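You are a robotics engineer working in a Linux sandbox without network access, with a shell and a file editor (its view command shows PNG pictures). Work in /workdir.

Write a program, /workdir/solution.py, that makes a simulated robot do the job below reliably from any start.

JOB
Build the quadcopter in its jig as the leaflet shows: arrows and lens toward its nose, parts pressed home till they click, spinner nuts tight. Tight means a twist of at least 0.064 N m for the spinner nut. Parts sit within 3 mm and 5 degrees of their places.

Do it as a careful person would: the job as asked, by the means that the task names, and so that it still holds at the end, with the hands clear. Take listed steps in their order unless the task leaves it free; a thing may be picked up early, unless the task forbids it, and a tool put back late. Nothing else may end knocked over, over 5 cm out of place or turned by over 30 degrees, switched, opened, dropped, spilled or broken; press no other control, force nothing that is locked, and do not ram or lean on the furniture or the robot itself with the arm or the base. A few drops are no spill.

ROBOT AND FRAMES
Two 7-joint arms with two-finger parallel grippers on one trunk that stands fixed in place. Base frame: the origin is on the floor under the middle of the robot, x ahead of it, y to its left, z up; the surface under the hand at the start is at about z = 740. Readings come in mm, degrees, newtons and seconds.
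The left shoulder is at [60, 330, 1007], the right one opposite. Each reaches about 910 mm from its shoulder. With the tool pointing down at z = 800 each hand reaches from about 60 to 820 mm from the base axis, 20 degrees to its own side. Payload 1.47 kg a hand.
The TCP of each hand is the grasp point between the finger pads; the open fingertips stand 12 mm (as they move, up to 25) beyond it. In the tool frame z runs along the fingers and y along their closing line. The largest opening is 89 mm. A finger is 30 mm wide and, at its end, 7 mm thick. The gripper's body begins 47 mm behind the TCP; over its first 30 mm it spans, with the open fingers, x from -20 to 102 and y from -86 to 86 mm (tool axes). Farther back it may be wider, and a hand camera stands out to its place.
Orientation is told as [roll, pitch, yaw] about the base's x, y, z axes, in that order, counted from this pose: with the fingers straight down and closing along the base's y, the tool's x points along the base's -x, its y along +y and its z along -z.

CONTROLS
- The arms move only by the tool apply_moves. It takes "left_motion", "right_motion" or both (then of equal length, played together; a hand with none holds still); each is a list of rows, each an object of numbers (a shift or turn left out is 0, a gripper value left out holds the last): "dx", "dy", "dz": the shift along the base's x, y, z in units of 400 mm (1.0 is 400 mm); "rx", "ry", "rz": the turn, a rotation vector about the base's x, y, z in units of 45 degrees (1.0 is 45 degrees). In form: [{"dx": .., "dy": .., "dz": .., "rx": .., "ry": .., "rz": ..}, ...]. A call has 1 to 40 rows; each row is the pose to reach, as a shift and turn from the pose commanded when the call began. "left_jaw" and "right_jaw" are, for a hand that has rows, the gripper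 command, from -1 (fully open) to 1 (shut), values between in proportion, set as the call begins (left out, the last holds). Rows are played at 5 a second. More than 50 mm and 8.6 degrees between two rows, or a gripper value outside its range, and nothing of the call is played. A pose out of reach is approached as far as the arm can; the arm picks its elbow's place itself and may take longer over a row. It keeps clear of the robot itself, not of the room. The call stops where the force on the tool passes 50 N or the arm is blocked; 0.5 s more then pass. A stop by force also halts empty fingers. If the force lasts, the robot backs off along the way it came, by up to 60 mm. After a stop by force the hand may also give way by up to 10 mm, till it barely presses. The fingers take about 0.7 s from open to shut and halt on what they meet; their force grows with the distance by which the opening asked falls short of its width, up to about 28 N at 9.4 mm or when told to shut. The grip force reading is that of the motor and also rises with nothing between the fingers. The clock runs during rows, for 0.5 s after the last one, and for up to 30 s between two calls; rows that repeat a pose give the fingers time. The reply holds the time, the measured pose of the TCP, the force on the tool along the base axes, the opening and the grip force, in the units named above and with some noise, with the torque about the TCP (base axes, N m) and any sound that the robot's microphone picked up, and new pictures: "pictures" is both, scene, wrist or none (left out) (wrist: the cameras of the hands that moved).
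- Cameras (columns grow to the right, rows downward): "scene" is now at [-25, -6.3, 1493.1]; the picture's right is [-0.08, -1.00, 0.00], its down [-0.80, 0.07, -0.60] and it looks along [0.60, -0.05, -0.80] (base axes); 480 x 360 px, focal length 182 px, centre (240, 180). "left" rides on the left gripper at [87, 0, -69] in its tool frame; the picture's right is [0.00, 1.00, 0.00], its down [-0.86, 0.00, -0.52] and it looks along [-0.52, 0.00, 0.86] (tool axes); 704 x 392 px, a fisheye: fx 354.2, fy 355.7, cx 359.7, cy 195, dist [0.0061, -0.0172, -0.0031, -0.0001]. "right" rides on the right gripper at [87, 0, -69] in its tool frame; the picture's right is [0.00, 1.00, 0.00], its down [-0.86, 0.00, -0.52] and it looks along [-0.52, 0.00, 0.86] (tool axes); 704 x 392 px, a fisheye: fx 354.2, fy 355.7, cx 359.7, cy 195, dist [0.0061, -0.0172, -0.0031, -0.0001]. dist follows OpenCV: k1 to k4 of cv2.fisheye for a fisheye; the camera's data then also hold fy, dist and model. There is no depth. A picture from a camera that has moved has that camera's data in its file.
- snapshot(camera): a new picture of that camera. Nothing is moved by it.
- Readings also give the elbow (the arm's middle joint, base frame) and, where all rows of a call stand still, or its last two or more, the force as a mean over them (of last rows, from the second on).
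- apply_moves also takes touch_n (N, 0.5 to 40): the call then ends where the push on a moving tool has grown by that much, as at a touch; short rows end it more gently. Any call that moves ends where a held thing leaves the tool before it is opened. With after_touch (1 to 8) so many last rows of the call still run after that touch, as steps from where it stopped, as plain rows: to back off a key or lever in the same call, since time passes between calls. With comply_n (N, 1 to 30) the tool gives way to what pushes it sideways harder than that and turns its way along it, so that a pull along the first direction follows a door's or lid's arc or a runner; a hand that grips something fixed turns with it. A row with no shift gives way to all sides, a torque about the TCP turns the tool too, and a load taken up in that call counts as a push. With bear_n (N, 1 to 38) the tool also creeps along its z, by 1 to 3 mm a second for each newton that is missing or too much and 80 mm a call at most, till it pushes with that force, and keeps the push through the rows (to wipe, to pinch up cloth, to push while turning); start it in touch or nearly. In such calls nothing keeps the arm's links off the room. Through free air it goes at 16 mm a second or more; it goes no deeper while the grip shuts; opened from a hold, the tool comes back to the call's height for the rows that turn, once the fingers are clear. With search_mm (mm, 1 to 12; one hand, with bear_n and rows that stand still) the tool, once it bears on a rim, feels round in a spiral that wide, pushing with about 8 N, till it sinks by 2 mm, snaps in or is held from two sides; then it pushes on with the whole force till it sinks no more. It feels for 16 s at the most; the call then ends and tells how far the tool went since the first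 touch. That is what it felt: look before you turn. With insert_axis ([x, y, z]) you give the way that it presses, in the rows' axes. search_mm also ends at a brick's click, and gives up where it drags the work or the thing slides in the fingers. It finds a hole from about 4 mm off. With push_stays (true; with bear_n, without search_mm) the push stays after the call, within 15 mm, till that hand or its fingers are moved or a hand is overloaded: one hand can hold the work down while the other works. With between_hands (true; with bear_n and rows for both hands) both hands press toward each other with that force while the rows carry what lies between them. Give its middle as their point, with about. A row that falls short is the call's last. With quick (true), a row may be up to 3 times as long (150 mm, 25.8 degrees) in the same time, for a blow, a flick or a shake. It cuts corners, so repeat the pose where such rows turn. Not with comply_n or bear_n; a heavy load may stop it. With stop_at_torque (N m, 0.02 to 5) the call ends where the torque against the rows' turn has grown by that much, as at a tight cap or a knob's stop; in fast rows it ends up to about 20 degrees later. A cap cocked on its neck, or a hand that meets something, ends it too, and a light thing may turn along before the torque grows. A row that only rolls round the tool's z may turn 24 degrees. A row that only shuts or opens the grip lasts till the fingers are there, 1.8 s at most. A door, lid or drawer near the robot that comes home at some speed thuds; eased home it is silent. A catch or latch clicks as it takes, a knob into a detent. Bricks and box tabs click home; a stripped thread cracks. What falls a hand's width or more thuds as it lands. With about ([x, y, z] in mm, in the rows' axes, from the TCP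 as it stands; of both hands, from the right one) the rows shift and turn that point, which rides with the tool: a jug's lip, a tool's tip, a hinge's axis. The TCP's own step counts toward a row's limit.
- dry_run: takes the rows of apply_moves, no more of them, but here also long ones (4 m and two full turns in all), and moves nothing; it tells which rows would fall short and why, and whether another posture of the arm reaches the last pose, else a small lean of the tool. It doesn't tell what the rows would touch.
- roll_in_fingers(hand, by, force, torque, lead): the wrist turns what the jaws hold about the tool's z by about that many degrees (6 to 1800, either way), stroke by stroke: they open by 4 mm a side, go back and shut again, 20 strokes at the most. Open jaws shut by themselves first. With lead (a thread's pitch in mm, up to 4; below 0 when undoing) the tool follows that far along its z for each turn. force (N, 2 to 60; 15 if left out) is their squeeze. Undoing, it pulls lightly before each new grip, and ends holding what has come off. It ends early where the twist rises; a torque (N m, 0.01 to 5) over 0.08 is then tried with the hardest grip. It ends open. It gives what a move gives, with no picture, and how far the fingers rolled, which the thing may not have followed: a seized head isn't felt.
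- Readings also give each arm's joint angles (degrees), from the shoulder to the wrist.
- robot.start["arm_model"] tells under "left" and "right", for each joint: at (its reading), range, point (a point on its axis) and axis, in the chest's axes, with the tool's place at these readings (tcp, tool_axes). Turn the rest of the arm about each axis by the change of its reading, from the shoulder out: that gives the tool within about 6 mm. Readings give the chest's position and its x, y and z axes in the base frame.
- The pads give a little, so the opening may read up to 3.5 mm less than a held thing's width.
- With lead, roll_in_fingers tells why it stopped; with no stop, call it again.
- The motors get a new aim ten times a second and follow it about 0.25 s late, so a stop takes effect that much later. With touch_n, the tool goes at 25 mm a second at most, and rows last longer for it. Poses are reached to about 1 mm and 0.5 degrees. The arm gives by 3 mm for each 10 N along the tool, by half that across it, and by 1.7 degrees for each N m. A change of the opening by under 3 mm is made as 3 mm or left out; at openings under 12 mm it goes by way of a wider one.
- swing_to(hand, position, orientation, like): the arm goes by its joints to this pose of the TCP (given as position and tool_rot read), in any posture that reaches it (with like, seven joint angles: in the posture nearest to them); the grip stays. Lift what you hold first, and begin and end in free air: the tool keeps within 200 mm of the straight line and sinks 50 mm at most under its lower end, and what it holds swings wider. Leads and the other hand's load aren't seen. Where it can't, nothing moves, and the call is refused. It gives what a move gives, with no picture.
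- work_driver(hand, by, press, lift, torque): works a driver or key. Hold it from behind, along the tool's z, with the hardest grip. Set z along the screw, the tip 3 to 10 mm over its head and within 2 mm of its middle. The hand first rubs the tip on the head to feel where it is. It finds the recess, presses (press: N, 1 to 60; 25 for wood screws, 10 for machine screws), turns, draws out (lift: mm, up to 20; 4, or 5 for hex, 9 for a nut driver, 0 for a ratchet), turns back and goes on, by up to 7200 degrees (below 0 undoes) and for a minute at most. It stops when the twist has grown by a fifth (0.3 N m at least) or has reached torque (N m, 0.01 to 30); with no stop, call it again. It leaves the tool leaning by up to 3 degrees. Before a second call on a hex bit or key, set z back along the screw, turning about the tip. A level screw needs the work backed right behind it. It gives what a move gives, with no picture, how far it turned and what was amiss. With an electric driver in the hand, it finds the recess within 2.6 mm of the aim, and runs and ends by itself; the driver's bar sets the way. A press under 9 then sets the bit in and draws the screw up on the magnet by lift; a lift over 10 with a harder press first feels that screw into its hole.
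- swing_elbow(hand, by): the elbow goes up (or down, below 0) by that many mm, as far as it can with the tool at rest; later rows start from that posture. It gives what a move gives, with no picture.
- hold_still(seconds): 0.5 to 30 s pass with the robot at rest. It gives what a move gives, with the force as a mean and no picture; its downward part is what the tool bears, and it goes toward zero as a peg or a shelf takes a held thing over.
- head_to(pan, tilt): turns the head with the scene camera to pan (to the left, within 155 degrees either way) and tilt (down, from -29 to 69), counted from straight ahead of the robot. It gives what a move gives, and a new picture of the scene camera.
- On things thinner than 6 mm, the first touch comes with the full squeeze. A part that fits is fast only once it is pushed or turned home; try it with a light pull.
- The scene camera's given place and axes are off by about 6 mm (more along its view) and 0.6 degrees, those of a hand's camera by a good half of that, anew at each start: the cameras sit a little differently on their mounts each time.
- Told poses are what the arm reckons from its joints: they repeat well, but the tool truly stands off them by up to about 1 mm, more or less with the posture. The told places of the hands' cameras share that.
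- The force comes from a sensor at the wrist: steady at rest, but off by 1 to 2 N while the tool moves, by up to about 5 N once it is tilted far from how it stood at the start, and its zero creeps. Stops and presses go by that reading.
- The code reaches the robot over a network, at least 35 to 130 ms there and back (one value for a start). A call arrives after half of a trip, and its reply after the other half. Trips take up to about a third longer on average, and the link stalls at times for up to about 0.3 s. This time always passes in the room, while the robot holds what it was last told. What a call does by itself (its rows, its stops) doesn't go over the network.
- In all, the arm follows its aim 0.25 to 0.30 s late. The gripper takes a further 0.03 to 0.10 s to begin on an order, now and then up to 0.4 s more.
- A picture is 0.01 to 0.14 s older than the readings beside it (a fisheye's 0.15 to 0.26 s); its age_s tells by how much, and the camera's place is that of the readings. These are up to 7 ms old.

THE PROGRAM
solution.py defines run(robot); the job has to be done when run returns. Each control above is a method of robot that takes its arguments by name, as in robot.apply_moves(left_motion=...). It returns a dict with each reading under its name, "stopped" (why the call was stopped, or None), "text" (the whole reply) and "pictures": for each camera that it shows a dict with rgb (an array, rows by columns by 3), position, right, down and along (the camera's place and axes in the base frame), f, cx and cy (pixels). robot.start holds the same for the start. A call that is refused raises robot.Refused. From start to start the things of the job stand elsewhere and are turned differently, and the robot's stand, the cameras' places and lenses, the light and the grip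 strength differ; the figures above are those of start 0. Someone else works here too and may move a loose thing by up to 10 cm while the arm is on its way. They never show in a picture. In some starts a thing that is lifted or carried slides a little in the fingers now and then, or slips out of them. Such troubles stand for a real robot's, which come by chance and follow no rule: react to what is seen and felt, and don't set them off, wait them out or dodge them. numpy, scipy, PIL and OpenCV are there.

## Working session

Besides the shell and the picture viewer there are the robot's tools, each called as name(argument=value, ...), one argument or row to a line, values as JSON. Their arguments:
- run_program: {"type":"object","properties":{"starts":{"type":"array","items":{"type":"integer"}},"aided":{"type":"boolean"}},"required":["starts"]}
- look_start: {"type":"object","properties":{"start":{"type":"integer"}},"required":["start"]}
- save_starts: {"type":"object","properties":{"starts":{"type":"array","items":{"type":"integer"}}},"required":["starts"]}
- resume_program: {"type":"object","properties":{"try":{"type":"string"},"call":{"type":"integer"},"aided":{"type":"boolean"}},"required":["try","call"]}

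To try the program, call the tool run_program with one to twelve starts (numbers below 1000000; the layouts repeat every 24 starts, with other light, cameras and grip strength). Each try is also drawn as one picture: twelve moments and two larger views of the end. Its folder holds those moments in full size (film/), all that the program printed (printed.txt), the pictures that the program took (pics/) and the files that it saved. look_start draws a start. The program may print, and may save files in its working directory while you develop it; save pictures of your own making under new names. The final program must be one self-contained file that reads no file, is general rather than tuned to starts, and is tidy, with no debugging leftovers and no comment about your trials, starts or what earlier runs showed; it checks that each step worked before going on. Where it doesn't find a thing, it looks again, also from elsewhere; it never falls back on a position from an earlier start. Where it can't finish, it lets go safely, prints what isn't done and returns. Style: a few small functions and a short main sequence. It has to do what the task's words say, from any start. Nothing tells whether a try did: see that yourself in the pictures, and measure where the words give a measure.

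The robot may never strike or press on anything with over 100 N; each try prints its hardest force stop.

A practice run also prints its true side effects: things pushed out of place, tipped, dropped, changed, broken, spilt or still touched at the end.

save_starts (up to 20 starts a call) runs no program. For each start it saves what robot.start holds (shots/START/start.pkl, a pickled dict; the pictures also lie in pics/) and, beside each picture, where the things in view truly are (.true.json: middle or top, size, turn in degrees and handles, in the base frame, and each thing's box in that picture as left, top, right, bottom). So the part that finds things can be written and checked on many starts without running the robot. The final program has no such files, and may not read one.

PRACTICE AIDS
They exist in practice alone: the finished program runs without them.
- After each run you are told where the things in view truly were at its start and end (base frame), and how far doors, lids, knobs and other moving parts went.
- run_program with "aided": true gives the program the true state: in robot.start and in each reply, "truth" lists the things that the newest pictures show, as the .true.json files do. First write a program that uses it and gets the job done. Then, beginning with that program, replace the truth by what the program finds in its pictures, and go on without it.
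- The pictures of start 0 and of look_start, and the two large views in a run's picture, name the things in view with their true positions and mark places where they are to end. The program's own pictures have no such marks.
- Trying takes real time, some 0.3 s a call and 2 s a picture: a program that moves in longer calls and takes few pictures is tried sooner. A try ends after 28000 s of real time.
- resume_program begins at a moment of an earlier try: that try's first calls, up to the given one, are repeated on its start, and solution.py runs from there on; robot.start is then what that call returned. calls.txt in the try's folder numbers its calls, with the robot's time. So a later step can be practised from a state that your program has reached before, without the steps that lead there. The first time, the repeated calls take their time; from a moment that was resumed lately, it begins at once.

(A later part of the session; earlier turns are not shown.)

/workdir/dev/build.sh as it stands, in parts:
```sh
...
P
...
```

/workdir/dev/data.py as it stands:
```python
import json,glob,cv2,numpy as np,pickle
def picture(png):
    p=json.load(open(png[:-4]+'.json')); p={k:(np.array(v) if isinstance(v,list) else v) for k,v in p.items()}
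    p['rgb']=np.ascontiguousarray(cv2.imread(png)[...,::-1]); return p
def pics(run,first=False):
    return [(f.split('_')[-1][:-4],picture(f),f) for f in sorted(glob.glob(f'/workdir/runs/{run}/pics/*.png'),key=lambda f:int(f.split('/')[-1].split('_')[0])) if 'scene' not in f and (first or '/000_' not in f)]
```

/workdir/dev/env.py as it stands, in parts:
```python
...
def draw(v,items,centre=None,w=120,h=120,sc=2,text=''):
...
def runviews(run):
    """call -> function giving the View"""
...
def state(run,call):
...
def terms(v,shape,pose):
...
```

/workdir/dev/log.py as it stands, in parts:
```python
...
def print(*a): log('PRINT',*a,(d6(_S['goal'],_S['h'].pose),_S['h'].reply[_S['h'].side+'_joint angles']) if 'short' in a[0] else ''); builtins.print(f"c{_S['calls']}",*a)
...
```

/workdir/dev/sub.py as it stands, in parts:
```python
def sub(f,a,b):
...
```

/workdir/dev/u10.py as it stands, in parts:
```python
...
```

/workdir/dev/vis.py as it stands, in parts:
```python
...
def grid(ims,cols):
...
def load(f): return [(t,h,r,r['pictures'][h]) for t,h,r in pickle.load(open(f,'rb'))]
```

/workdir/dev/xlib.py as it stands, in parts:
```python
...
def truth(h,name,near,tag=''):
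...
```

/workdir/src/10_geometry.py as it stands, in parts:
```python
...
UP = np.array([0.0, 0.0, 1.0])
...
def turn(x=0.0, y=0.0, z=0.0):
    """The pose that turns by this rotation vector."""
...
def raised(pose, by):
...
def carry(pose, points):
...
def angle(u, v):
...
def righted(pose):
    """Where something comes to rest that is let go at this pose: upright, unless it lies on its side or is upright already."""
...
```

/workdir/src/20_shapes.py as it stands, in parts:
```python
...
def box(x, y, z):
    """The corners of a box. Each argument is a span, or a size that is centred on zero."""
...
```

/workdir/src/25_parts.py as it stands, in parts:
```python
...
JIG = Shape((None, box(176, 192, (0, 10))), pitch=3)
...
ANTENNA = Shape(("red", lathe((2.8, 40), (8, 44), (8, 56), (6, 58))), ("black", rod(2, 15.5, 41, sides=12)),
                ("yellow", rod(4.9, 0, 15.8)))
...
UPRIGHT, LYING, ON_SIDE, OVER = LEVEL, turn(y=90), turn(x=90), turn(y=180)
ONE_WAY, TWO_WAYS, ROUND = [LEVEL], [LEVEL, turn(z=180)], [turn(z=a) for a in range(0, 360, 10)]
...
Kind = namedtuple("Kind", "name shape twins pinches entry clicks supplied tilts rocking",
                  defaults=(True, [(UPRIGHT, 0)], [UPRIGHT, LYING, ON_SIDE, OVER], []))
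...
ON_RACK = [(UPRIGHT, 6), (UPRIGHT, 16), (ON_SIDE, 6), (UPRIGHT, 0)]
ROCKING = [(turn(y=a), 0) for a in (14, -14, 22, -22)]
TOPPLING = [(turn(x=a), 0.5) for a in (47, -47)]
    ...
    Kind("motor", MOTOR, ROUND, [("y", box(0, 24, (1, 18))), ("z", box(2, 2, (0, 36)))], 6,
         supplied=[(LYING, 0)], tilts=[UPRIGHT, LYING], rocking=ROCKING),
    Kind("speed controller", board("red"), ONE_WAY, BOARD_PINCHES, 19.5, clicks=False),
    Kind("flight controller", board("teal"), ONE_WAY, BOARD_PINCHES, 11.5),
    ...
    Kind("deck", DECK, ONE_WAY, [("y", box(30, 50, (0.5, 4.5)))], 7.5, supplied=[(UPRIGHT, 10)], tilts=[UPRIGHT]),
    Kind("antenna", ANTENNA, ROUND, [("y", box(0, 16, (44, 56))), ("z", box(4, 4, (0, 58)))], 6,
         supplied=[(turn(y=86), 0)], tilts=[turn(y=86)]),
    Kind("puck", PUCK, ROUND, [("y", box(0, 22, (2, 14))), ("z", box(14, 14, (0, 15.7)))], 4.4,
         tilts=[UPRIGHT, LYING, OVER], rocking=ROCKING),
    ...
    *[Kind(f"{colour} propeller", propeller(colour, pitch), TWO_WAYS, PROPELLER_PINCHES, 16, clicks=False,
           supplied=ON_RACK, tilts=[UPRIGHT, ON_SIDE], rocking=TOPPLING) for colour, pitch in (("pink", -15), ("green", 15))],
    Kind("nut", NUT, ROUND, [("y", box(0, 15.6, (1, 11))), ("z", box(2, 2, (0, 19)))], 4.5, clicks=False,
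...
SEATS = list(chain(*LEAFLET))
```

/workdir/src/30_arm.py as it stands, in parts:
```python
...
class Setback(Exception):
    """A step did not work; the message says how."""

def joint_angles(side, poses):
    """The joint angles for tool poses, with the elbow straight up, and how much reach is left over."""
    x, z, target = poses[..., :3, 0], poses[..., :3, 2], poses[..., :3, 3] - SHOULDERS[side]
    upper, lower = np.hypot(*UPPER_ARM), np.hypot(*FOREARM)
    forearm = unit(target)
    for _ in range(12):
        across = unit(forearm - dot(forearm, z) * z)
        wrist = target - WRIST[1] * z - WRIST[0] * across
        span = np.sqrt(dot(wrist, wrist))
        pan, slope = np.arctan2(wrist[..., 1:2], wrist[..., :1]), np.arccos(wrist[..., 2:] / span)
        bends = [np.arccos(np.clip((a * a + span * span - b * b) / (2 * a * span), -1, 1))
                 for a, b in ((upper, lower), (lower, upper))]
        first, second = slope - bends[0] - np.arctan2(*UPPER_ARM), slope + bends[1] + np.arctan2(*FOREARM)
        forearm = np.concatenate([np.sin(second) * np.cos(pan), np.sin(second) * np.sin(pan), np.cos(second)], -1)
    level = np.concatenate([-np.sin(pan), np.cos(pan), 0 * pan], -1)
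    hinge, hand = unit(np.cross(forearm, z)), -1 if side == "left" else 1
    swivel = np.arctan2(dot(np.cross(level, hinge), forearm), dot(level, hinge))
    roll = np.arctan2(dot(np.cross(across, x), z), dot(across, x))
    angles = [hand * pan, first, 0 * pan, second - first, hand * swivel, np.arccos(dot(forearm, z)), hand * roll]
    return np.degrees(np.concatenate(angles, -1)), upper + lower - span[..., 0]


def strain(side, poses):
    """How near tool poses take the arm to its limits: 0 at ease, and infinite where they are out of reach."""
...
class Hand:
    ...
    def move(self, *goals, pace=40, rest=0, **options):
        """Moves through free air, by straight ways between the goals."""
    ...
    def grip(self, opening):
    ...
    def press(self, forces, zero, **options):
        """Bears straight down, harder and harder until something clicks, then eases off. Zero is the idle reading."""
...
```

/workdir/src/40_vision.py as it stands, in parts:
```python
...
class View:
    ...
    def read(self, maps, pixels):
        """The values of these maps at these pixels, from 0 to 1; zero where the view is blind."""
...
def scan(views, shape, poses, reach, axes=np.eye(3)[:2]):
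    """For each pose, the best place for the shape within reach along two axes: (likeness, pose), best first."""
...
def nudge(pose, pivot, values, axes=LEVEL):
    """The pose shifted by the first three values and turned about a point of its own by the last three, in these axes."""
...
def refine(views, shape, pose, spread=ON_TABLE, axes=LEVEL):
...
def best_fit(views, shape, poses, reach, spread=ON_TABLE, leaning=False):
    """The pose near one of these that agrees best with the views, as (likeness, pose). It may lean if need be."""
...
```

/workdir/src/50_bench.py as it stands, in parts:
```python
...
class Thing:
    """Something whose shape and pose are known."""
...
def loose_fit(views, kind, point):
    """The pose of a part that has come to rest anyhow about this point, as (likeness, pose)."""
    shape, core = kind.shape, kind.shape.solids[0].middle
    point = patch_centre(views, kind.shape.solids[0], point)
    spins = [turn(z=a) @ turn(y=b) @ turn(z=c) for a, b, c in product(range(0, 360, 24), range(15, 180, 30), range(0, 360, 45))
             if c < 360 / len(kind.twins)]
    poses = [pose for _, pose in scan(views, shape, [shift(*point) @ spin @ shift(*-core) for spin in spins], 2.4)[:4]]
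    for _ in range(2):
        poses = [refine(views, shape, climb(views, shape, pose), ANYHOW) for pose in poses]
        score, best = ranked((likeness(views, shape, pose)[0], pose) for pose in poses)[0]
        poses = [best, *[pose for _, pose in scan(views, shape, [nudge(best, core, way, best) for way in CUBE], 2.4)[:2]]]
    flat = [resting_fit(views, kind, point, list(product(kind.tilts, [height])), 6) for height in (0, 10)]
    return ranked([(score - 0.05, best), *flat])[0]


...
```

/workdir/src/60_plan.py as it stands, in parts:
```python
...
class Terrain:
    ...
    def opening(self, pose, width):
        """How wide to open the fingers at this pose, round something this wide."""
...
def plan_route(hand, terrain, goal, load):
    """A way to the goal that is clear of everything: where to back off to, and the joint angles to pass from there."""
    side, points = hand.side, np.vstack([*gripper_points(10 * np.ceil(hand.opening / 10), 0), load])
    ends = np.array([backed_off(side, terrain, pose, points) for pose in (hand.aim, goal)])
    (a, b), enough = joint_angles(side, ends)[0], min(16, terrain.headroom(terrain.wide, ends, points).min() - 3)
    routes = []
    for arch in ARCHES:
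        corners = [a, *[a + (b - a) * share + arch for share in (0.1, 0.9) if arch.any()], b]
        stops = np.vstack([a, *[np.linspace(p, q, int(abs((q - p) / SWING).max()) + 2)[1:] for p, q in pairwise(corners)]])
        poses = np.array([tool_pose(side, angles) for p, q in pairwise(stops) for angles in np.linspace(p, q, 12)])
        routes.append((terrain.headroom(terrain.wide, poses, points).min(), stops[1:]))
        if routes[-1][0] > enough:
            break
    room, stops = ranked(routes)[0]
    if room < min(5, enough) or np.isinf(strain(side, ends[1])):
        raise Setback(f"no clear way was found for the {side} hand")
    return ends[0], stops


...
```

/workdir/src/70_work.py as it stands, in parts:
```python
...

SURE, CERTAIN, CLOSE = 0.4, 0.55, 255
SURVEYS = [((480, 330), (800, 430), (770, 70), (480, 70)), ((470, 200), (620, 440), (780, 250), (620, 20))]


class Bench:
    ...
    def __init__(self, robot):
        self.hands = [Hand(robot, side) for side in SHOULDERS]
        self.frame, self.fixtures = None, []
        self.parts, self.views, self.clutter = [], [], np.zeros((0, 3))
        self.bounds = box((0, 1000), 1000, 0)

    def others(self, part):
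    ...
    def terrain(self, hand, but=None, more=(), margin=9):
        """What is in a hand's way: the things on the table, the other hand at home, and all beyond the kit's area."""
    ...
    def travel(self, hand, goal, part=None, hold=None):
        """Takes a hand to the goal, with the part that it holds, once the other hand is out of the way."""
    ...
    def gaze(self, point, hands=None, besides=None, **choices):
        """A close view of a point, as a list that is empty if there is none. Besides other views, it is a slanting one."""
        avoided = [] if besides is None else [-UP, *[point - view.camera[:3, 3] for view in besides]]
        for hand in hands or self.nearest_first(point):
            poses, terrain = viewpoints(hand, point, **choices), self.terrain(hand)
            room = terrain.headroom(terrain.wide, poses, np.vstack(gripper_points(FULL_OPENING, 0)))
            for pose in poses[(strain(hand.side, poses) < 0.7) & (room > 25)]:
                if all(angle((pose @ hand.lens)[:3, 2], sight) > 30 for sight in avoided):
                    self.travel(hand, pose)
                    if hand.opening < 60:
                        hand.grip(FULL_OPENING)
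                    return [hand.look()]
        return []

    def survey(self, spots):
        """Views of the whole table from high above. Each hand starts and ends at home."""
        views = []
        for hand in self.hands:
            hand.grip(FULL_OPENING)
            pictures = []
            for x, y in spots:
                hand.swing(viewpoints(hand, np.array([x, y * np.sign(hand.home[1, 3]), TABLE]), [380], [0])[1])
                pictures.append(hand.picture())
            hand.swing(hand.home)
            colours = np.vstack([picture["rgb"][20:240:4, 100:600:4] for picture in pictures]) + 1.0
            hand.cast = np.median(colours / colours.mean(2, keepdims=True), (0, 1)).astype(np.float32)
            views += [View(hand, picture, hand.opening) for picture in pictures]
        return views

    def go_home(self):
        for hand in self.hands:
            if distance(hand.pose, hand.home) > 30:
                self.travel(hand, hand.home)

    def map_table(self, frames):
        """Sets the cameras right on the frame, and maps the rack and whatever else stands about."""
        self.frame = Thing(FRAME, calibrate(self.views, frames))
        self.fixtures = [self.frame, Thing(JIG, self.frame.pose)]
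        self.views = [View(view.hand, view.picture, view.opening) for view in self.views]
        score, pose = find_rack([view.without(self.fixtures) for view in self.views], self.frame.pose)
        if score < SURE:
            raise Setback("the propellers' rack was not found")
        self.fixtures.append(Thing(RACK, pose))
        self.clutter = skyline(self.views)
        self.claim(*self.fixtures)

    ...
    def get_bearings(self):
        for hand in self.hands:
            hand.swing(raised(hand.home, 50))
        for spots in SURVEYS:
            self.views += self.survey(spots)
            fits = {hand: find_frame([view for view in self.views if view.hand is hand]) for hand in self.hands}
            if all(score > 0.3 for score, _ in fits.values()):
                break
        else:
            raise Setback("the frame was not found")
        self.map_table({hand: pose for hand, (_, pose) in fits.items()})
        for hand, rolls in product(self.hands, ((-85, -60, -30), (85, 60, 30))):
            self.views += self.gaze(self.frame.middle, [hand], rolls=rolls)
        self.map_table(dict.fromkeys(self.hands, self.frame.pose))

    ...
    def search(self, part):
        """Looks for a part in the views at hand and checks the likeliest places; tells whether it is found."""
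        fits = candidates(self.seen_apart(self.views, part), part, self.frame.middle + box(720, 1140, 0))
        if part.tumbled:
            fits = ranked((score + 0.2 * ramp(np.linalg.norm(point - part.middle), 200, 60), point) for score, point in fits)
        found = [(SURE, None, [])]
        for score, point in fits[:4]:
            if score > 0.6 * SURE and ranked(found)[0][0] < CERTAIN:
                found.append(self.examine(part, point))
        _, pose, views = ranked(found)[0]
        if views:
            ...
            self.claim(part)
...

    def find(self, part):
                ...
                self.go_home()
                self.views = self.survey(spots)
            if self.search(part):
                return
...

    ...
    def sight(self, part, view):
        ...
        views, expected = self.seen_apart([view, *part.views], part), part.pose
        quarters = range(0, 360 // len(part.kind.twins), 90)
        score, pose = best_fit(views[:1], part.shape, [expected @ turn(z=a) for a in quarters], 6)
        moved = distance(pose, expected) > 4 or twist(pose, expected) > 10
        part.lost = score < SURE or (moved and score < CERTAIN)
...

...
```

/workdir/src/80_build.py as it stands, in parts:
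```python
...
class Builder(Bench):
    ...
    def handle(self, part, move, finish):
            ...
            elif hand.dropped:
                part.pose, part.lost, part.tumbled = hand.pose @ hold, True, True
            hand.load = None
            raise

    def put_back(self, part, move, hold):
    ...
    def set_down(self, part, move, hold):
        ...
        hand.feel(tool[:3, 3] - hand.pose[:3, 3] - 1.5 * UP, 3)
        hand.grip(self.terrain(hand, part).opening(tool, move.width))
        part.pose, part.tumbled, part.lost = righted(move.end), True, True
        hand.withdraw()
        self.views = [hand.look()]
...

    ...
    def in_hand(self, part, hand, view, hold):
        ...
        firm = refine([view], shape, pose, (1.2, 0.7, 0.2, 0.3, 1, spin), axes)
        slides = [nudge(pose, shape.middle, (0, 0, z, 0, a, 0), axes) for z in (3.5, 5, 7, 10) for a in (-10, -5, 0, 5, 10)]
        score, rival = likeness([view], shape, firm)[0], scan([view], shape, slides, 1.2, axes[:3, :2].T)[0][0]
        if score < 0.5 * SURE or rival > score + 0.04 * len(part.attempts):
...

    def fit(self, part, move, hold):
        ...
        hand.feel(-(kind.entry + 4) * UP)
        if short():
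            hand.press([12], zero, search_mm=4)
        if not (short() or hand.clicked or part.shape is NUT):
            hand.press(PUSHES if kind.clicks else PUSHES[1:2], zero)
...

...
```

```bash
cd /workdir; rm -f v/a.png; dev/l 041_start14 521 632 | grep "sight\|in hand\|feel" | cut -c1-150; dev/l 041_start20 400 600 | grep "antenna\|in hand" | cut -c1-150; python - <<'E'
import pickle
for r in ('041_start14','041_start20'):
    V=pickle.load(open(f'runs/{r}/views.pkl','rb'))
    print([(c,round(op)) for c,s,meta,op,*_ in V if 400<c<640 and op<17])
E
```

```text
c525] sight [0.3 1.3 0 0 0 -0.4] 0.73 antenna@[501 -386 746.9] tilt86 truth[501 -386 747] yaw-124.0 tilt86
c530] feel False [526.2 -391.4 771 ] F[0.2 -0.2 -0.1] w25.6
c543] feel True [526.7 -392 790.9] F[0.4 -0.1 0.1] w0.0
c561] sight [0.3 0.5 0 0 0 -0.2] 0.75 antenna@[482 -382.1 746.9] tilt86 truth[483 -383 747] yaw100.0 tilt86
c563] feel False [507 -388.6 770.2] F[0.1 0.3 0 ] w25.6
c576] feel True [506.6 -388.5 769.7] F[0.1 -0.2 0.5] w15.5
c582] sight [-0.2 -0.1 0 0 0 0 ] 0.73 antenna@[481.5 -382.5 746.9] tilt86 truth[482 -383 747] yaw100.0 tilt86
c587] feel False [506.8 -389.3 770 ] F[-0.1 -0.3 -0.3] w26.3
c600] feel False [507.6 -388.2 769.4] F[0.3 -0.2 0.4] w15.5
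c606] sight [0.2 0 0 0 0 0 ] 0.78 antenna@[481.3 -381.7 746.9] tilt86 truth[482 -382 747] yaw99.0 tilt86
c608] feel False [506.3 -388.6 770.6] F[-0.2 0 -0.1] w26.3
c615] in hand [0.5 0.6 1.1 0 2.5 -0.1] 0.63 rival 0.73 [732.4 19.1 845.6] truth[732 20 846] yaw-99.0 tilt1
c620] feel True [732.1 -0.6 858.2] F[0.6 -1.1 -0.4] w15.5
c632] sight [0.3 -0.2 0 0 0 -0.1] 0.98 battery@[729.6 164.4 750.9] tilt0 
c421] in hand [-1.6 -0.2 0.5 0 0.3 0 ] 0.86 rival 0.58 [675.4 70.9 817.7] truth[676 71 818] yaw-90.0 tilt0
c447] in hand [-1.4 0.5 0 0 0.2 0 ] 0.48 rival 0.15 [705.7 69.9 821.6] 
c457] move set_down antenna@[615.6 -70.4 746.9] tilt86 left lean 11>4 w16 cost1.1 end [405.6 57.7 744.9] tilt86 tip [3 0 50]
c465] sight [-0.3 0.1 0 0 0 -0.2] 0.73 antenna@[615.3 -70.2 746.9] tilt86 
c482] set True antenna@[420.4 83.2 746.9] tilt86 0.76 rival 0.76 
c482] move fit antenna@[420.4 83.2 746.9] tilt86 left lean 26>60 w16 cost1.7 end [732.4 70.6 797.5] tilt0 tip [-0.1 0 44.2]
c485] sight [0.2 -0.1 0 0 0 -0.1] 0.68 antenna@[420.7 83 746.9] tilt86 
c508] set True antenna@[420.5 82.8 746.9] tilt86 0.77 rival 0.77 
c508] PRINT Trying the antenna again: it has slid in the fingers 
c508] move fit antenna@[420.5 82.8 746.9] tilt86 left lean 26>60 w16 cost2.1 end [732.4 70.6 797.5] tilt0 tip [-0.1 0 44.2]
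c511] sight [-0.1 -0.1 0 0 0 0 ] 0.79 antenna@[420.4 82.7 746.9] tilt86 
c534] set True antenna@[420.9 82.2 746.9] tilt86 0.79 rival 0.78 
c534] PRINT Trying the antenna again: it has slid in the fingers 
c534] move fit antenna@[420.9 82.2 746.9] tilt86 left lean 26>60 w16 cost2.3 end [732.4 70.6 797.5] tilt0 tip [0.1 0 44.2]
c538] sight [-0.9 0.4 0 0 0 -0.5] 0.77 antenna@[420.2 82.4 746.9] tilt86 
c551] in hand [1.4 -0.2 0 0.2 0.2 -0.8] 0.73 rival 0.72 [732.9 71.4 843.9] 
c578] in hand [-0.3 -0.1 0.3 0.1 0.2 -0.1] 1.02 rival 0.68 [658.8 71 824.6] truth[659 71 825] yaw-90.0 tilt0
[(537, 16), (570, 16), (594, 16), (615, 16)]
[(498, 16), (524, 15), (551, 15), (607, 13), (631, 13)]
```

```bash
cd /workdir; rm -f v/a.png; cat > dev/w4.py <<'E'
exec(open('/workdir/dev/env.py').read())
ims=[]
for run,pairs in (('041_start14',((519,537),(555,570),(577,594),(601,615))),('041_start20',((480,498),(506,524),(532,551)))):
  R=runviews(run); T=pickle.load(open(f'runs/{run}/truth.pkl','rb'))
  for c0,c in pairs:
    v=R[c](); b=state(run,c0); hp=v.hand.pose
    pose=raised(b.frame.pose@SEATS[10][1],18)
    shape=ANTENNA
    firm = refine([v], shape, pose, (1.2, 0.7, 0.2, 0.3, 1, .5), hp)
    slides = [nudge(pose, shape.middle, (0, 0, z, 0, a, 0), hp) for z in (3.5, 5, 7, 10) for a in (-10, -5, 0, 5, 10)]
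    r=scan([v], shape, slides, 1.2, hp[:3, :2].T)[0]
    t=[(t['centre'],t['tilt']) for t in T[c] or [] if 'antenna' in t['name'] and 'whip' not in t['name']]
    print(c,carry(firm,shape.middle),angle(firm[:3,2],UP).round(1),terms(v,shape,firm),'rival',carry(r[1],shape.middle),angle(r[1][:3,2],UP).round(1),terms(v,shape,r[1]),t)
    ims+=[draw(v,[(shape,firm)],carry(pose,shape.middle),160,200,2,f'{c} firm'),draw(v,[(shape,r[1])],carry(pose,shape.middle),160,200,2,f'{c} rival')]
cv2.imwrite('v/a.png',grid(ims[:8]+ims[10:14],4))
E
python dev/w4.py
```

```text
537 [731.93  19.06 845.14] 1.9 [ 0.18 -0.    0.37] rival [731.71  22.96 844.89] 10.0 [ 0.26 -0.04  0.42] [([731.0, 19.0, 846.0], 3)]
570 [732.16  18.59 844.41] 0.3 [ 0.22 -0.    0.39] rival [731.71  24.26 844.14] 10.0 [ 0.31 -0.03  0.36] [([732.0, 19.0, 846.0], 1)]
594 [731.67  19.1  845.16] 2.5 [ 0.21 -0.    0.39] rival [731.7   23.66 843.1 ] 10.0 [ 0.3  -0.02  0.4 ] [([731.0, 19.0, 846.0], 2)]
615 [732.35  19.2  845.34] 2.4 [ 0.22 -0.    0.37] rival [731.71  24.26 844.13] 10.0 [ 0.33 -0.03  0.37] [([732.0, 20.0, 846.0], 1)]
498 [732.58  70.01 843.85] 0.9 [ 0.18 -0.    0.43] rival [734.73  73.42 843.82] 10.0 [ 0.29 -0.03  0.42] []
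524 [732.45  70.2  844.  ] 0.4 [ 0.17 -0.    0.4 ] rival [734.73  73.42 843.82] 10.0 [ 0.27 -0.03  0.42] []
551 [732.88  70.97 843.95] 0.9 [ 0.36 -0.    0.38] rival [732.41  67.   843.83] 5.0 [ 0.34 -0.    0.38] []
```

View /workdir/v/a.png

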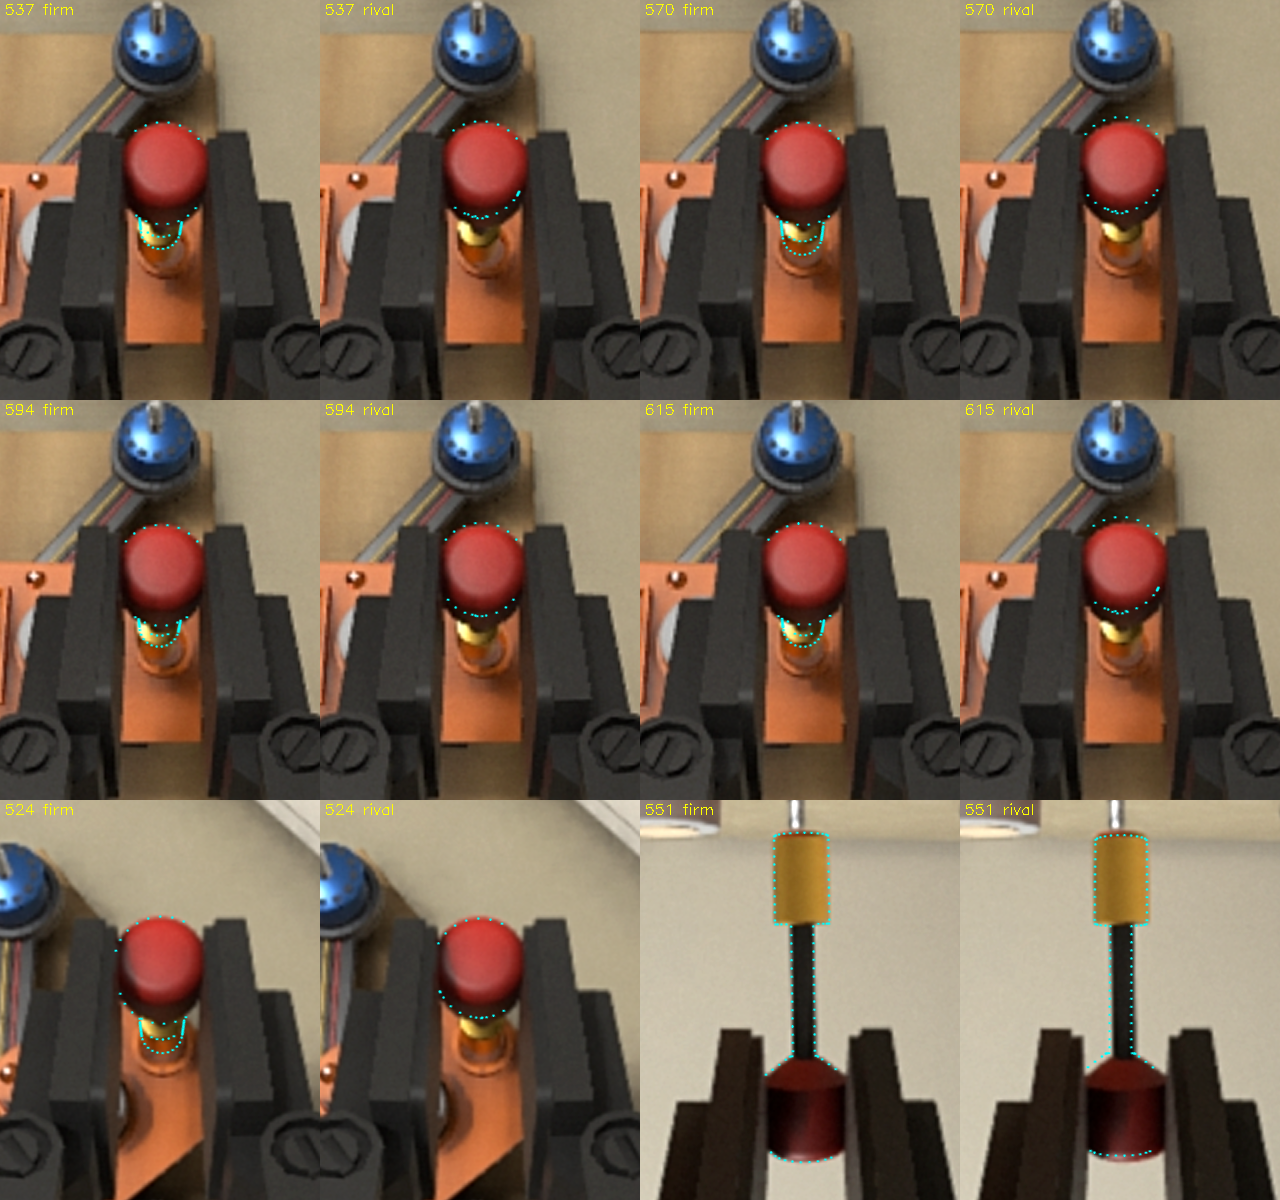

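```bash
cd /workdir; cat dev/sub.py; cat > dev/p1.py <<'E'
exec(open('/workdir/dev/sub.py').read())
# survey
sub('70','SURVEYS = [((480, 330), (800, 430), (770, 70), (480, 70)), ((470, 200), (620, 440), (780, 250), (620, 20))]',
 'SURVEYS = [((480, 330), (770, 330), (770, 70), (480, 70)), ((470, 200), (620, 330), (780, 220), (620, 20))]')
sub('70','''        self.bounds = box((0, 1000), 1000, 0)
''','''        self.bounds = box((0, 1000), 900, 0)
''')
sub('70','''        self.fixtures = [self.frame, Thing(JIG, self.frame.pose)]
''','''        self.fixtures, self.bounds = [self.frame, Thing(JIG, self.frame.pose)], self.frame.middle + KIT_AREA
''')
sub('70','SURE, CERTAIN, CLOSE = 0.4, 0.55, 255\n','SURE, CERTAIN, CLOSE = 0.4, 0.55, 255\nKIT_AREA = box(720, 1140, 0)\n')
sub('70','part, self.frame.middle + box(720, 1140, 0))','part, self.frame.middle + KIT_AREA)')
sub('70','''        for hand, rolls in product(self.hands, ((-85, -60, -30), (85, 60, 30))):
            self.views += self.gaze(self.frame.middle, [hand], rolls=rolls)
''','''        for hand in self.hands:
            for rolls in (-85, -60, -30), (85, 60, 30):
                self.views += self.gaze(self.frame.middle, [hand], rolls=rolls)
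            self.views += self.far_corner(hand)
''')
sub('70','''    def go_home(self):''','''    def far_corner(self, hand):
        """A view of the table beside and behind the leaflet, on this hand's side."""
        point = self.frame.middle + (170, 340 * np.sign(hand.home[1, 3]), -30)
        return self.gaze(point, [hand], ranges=(360, 300))

    def go_home(self):''')
sub('70','''                self.views = self.survey(spots)
''','''                self.views = self.survey(spots) + [view for hand in self.hands for view in self.far_corner(hand)]
''')
sub('70','''            for pose in poses[(strain(hand.side, poses) < 0.7) & (room > 25)]:
                if all(angle((pose @ hand.lens)[:3, 2], sight) > 30 for sight in avoided):
                    self.travel(hand, pose)
''','''            poses = [pose for pose in poses[(strain(hand.side, poses) < 0.7) & (room > 25)]
                     if all(angle((pose @ hand.lens)[:3, 2], sight) > 30 for sight in avoided)]
            for pose in poses[:3]:
                with suppress(NoWay):
                    self.travel(hand, pose)
''')
sub('60','raise Setback(f"no clear way','raise NoWay(f"no clear way')
sub('30','''def joint_angles(side, poses):''','''class NoWay(Setback):
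    """A move was not begun, as things stand in its way."""


def joint_angles(side, poses):''')
# parts
sub('25','''    Kind("antenna", ANTENNA, ROUND, [("y", box(0, 16, (44, 56))), ("z", box(4, 4, (0, 58)))], 6,
''','''    Kind("antenna", ANTENNA, ROUND,
         [("y", box(0, 16, (44, 56))), ("z", box(4, 4, (0, 58))), ("y", box(0, 9.8, (1, 15)))], 6,
''')
sub('25','''           supplied=ON_RACK, tilts=[UPRIGHT, ON_SIDE], rocking=TOPPLING) for colour, pitch in (("pink", -15), ("green", 15))],''',
'''           supplied=ON_RACK, tilts=[UPRIGHT, turn(x=6 * pitch)], rocking=TOPPLING)
      for colour, pitch in (("pink", -15), ("green", 15))],''')
sub('25','''supplied=[(LYING, 0)], tilts=[UPRIGHT, LYING], rocking=ROCKING),
)}''','''supplied=[(LYING, 0)], tilts=[UPRIGHT, LYING, OVER], rocking=ROCKING),
)}''')
# sight
sub('70','''        quarters = range(0, 360 // len(part.kind.twins), 90)
        score, pose = best_fit(views[:1], part.shape, [expected @ turn(z=a) for a in quarters], 6)
''','''        turned = [nudge(expected, part.shape.solids[0].middle, (0, 0, 0, 0, 0, a)) for a in (90, 180, 270)]
        (score, pose), rival = (best_fit(views[:1], part.shape, poses, 6) for poses in ([expected], turned))
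        if rival[0] > score + 0.04:
            score, pose = rival
''')
sub('80','''        slides = [nudge(pose, shape.middle, (0, 0, z, 0, a, 0), axes) for z in (3.5, 5, 7, 10) for a in (-10, -5, 0, 5, 10)]
''','''        slides = [nudge(pose, shape.solids[0].middle, (0, 0, z, 0, a, 0), axes)
                  for z in (3.5, 5, 7, 10) for a in (-10, -5, 0, 5, 10)]
''')
sub('80','''                part.pose, part.lost, part.tumbled = hand.pose @ hold, True, True
            hand.load = None
''','''                part.pose, part.lost, part.tumbled = hand.pose @ hold, True, True
                hand.grip(move.width)
            hand.load = None
''')
sub('80','''        hand.grip(self.terrain(hand, part).opening(tool, move.width))
        part.pose, part.tumbled, part.lost = righted(move.end), True, True
''','''        # A propeller that is pinched by the edges of a blade rolls on to its side.
        rolled = part.kind.supplied is ON_RACK and hand.opening < move.width / 2
        part.pose = raised(move.end @ part.kind.tilts[1], 6.3) if rolled else righted(move.end)
        part.tumbled = part.lost = True
        hand.grip(self.terrain(hand, part).opening(tool, move.width))
''')
sub('80','''        if short():
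            hand.press([12], zero, search_mm=4)
''','''        for _ in range(2):
            if short():
                hand.press([12], zero, search_mm=4)
''')
E
python dev/p1.py; sed -i 's/slides = \[nudge(pose, shape.middle/slides = [nudge(pose, shape.solids[0].middle/; s/^cv2.imwrite.*//' dev/w4.py; python dev/w4.py | cut -c1-160; python dev/w1.py
```

```text
def sub(f,a,b):
    import glob
    f=glob.glob(f'/workdir/src/{f}*')[0] if f[0].isdigit() else f
    s=open(f).read(); assert s.count(a)>=1,(f,a); open(f,'w').write(s.replace(a,b))
537 [731.93  19.06 845.14] 1.9 [ 0.18 -0.    0.37] rival [731.71  25.24 843.11] 10.0 [ 0.28 -0.05  0.37] [([731.0, 19.0, 846.0], 3)]
570 [732.16  18.59 844.41] 0.3 [ 0.22 -0.    0.39] rival [731.71  25.24 843.11] 10.0 [ 0.25 -0.05  0.35] [([732.0, 19.0, 846.0], 1)]
594 [731.67  19.1  845.16] 2.5 [ 0.21 -0.    0.39] rival [731.7   25.24 843.11] 10.0 [ 0.25 -0.06  0.35] [([731.0, 19.0, 846.0], 2)]
615 [732.35  19.2  845.34] 2.4 [ 0.22 -0.    0.37] rival [731.71  25.23 843.11] 10.0 [ 0.3  -0.06  0.36] [([732.0, 20.0, 846.0], 1)]
498 [732.58  70.01 843.85] 0.9 [ 0.18 -0.    0.43] rival [737.1   74.41 842.04] 10.0 [ 0.28 -0.08  0.36] []
524 [732.45  70.2  844.  ] 0.4 [ 0.17 -0.    0.4 ] rival [737.1   74.4  842.04] 10.0 [ 0.29 -0.11  0.38] []
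551 [732.88  70.97 843.95] 0.9 [ 0.36 -0.    0.38] rival [732.42  65.25 843.91] 5.0 [ 0.32 -0.01  0.38] []
[66, 86, 113, 128, 147, 169, 195, 222, 245, 274, 302, 329, 352, 381, 407, 435, 440, 444, 448, 452, 456, 460, 464, 468, 472, 476, 480]
66 [ 759.64  -41.4   744.91  105.03   29.92 -112.63] [-0.85 -0.53  0.07] [735.05 -56.65 746.93] [614.58  20.17 739.38]
  left grips 2856 reach 326 standoff 326 | w16.0 lean 12-66 body 6 narrow 6 fingers -16.4 both 0 | w9.8 lean 56-56 body -10 narrow -6 fingers -1.3 both 0 | w58.0 lean 20-60 body 9 narrow 14 fingers -4.3 both 0
  right grips 2856 reach 235 standoff 224 | w16.0 lean 6-66 body 17 narrow 20 fingers -1.4 both 0 | w9.8 lean 6-66 body 25 narrow 33 fingers 1.5 both 8
(2.935241686813666, 'right', 15.999999432479182, 9.8)
(2.935241686813666, 'right', 15.999999432479182, 9.8)
(2.935241686813666, 'right', 15.999999432479182, 9.8)
435 [ 759.64  -41.4   744.91  105.03   29.92 -112.63] [-0.85 -0.53  0.07] [735.05 -56.65 746.93] [614.58  20.17 739.38]
  left grips 2856 reach 326 standoff 326 | w16.0 lean 12-66 body -22 narrow -7 fingers -18.7 both 0 | w9.8 lean 56-56 body -36 narrow -20 fingers -1.8 both 0 | w58.0 lean 20-60 body -16 narrow -2 fingers -6.7 both 0
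  right grips 2856 reach 235 standoff 224 | w16.0 lean 6-66 body 4 narrow 15 fingers -1.4 both 0 | w9.8 lean 6-66 body 18 narrow 33 fingers 1.5 both 6
(2.7495463512063294, 'right', 15.999999432479182, 9.8)
(2.7495463512063294, 'right', 15.999999432479182, 9.8)
(2.7495463512063294, 'right', 15.999999432479182, 9.8)
```

```bash
cd /workdir; dev/build.sh dev/log.py; (while true; do free -m | awk '/Mem/{print $3}'; sleep 15; done > /tmp/mem.txt 2>&1 &)
```

```text
1783 /workdir/solution.py
```

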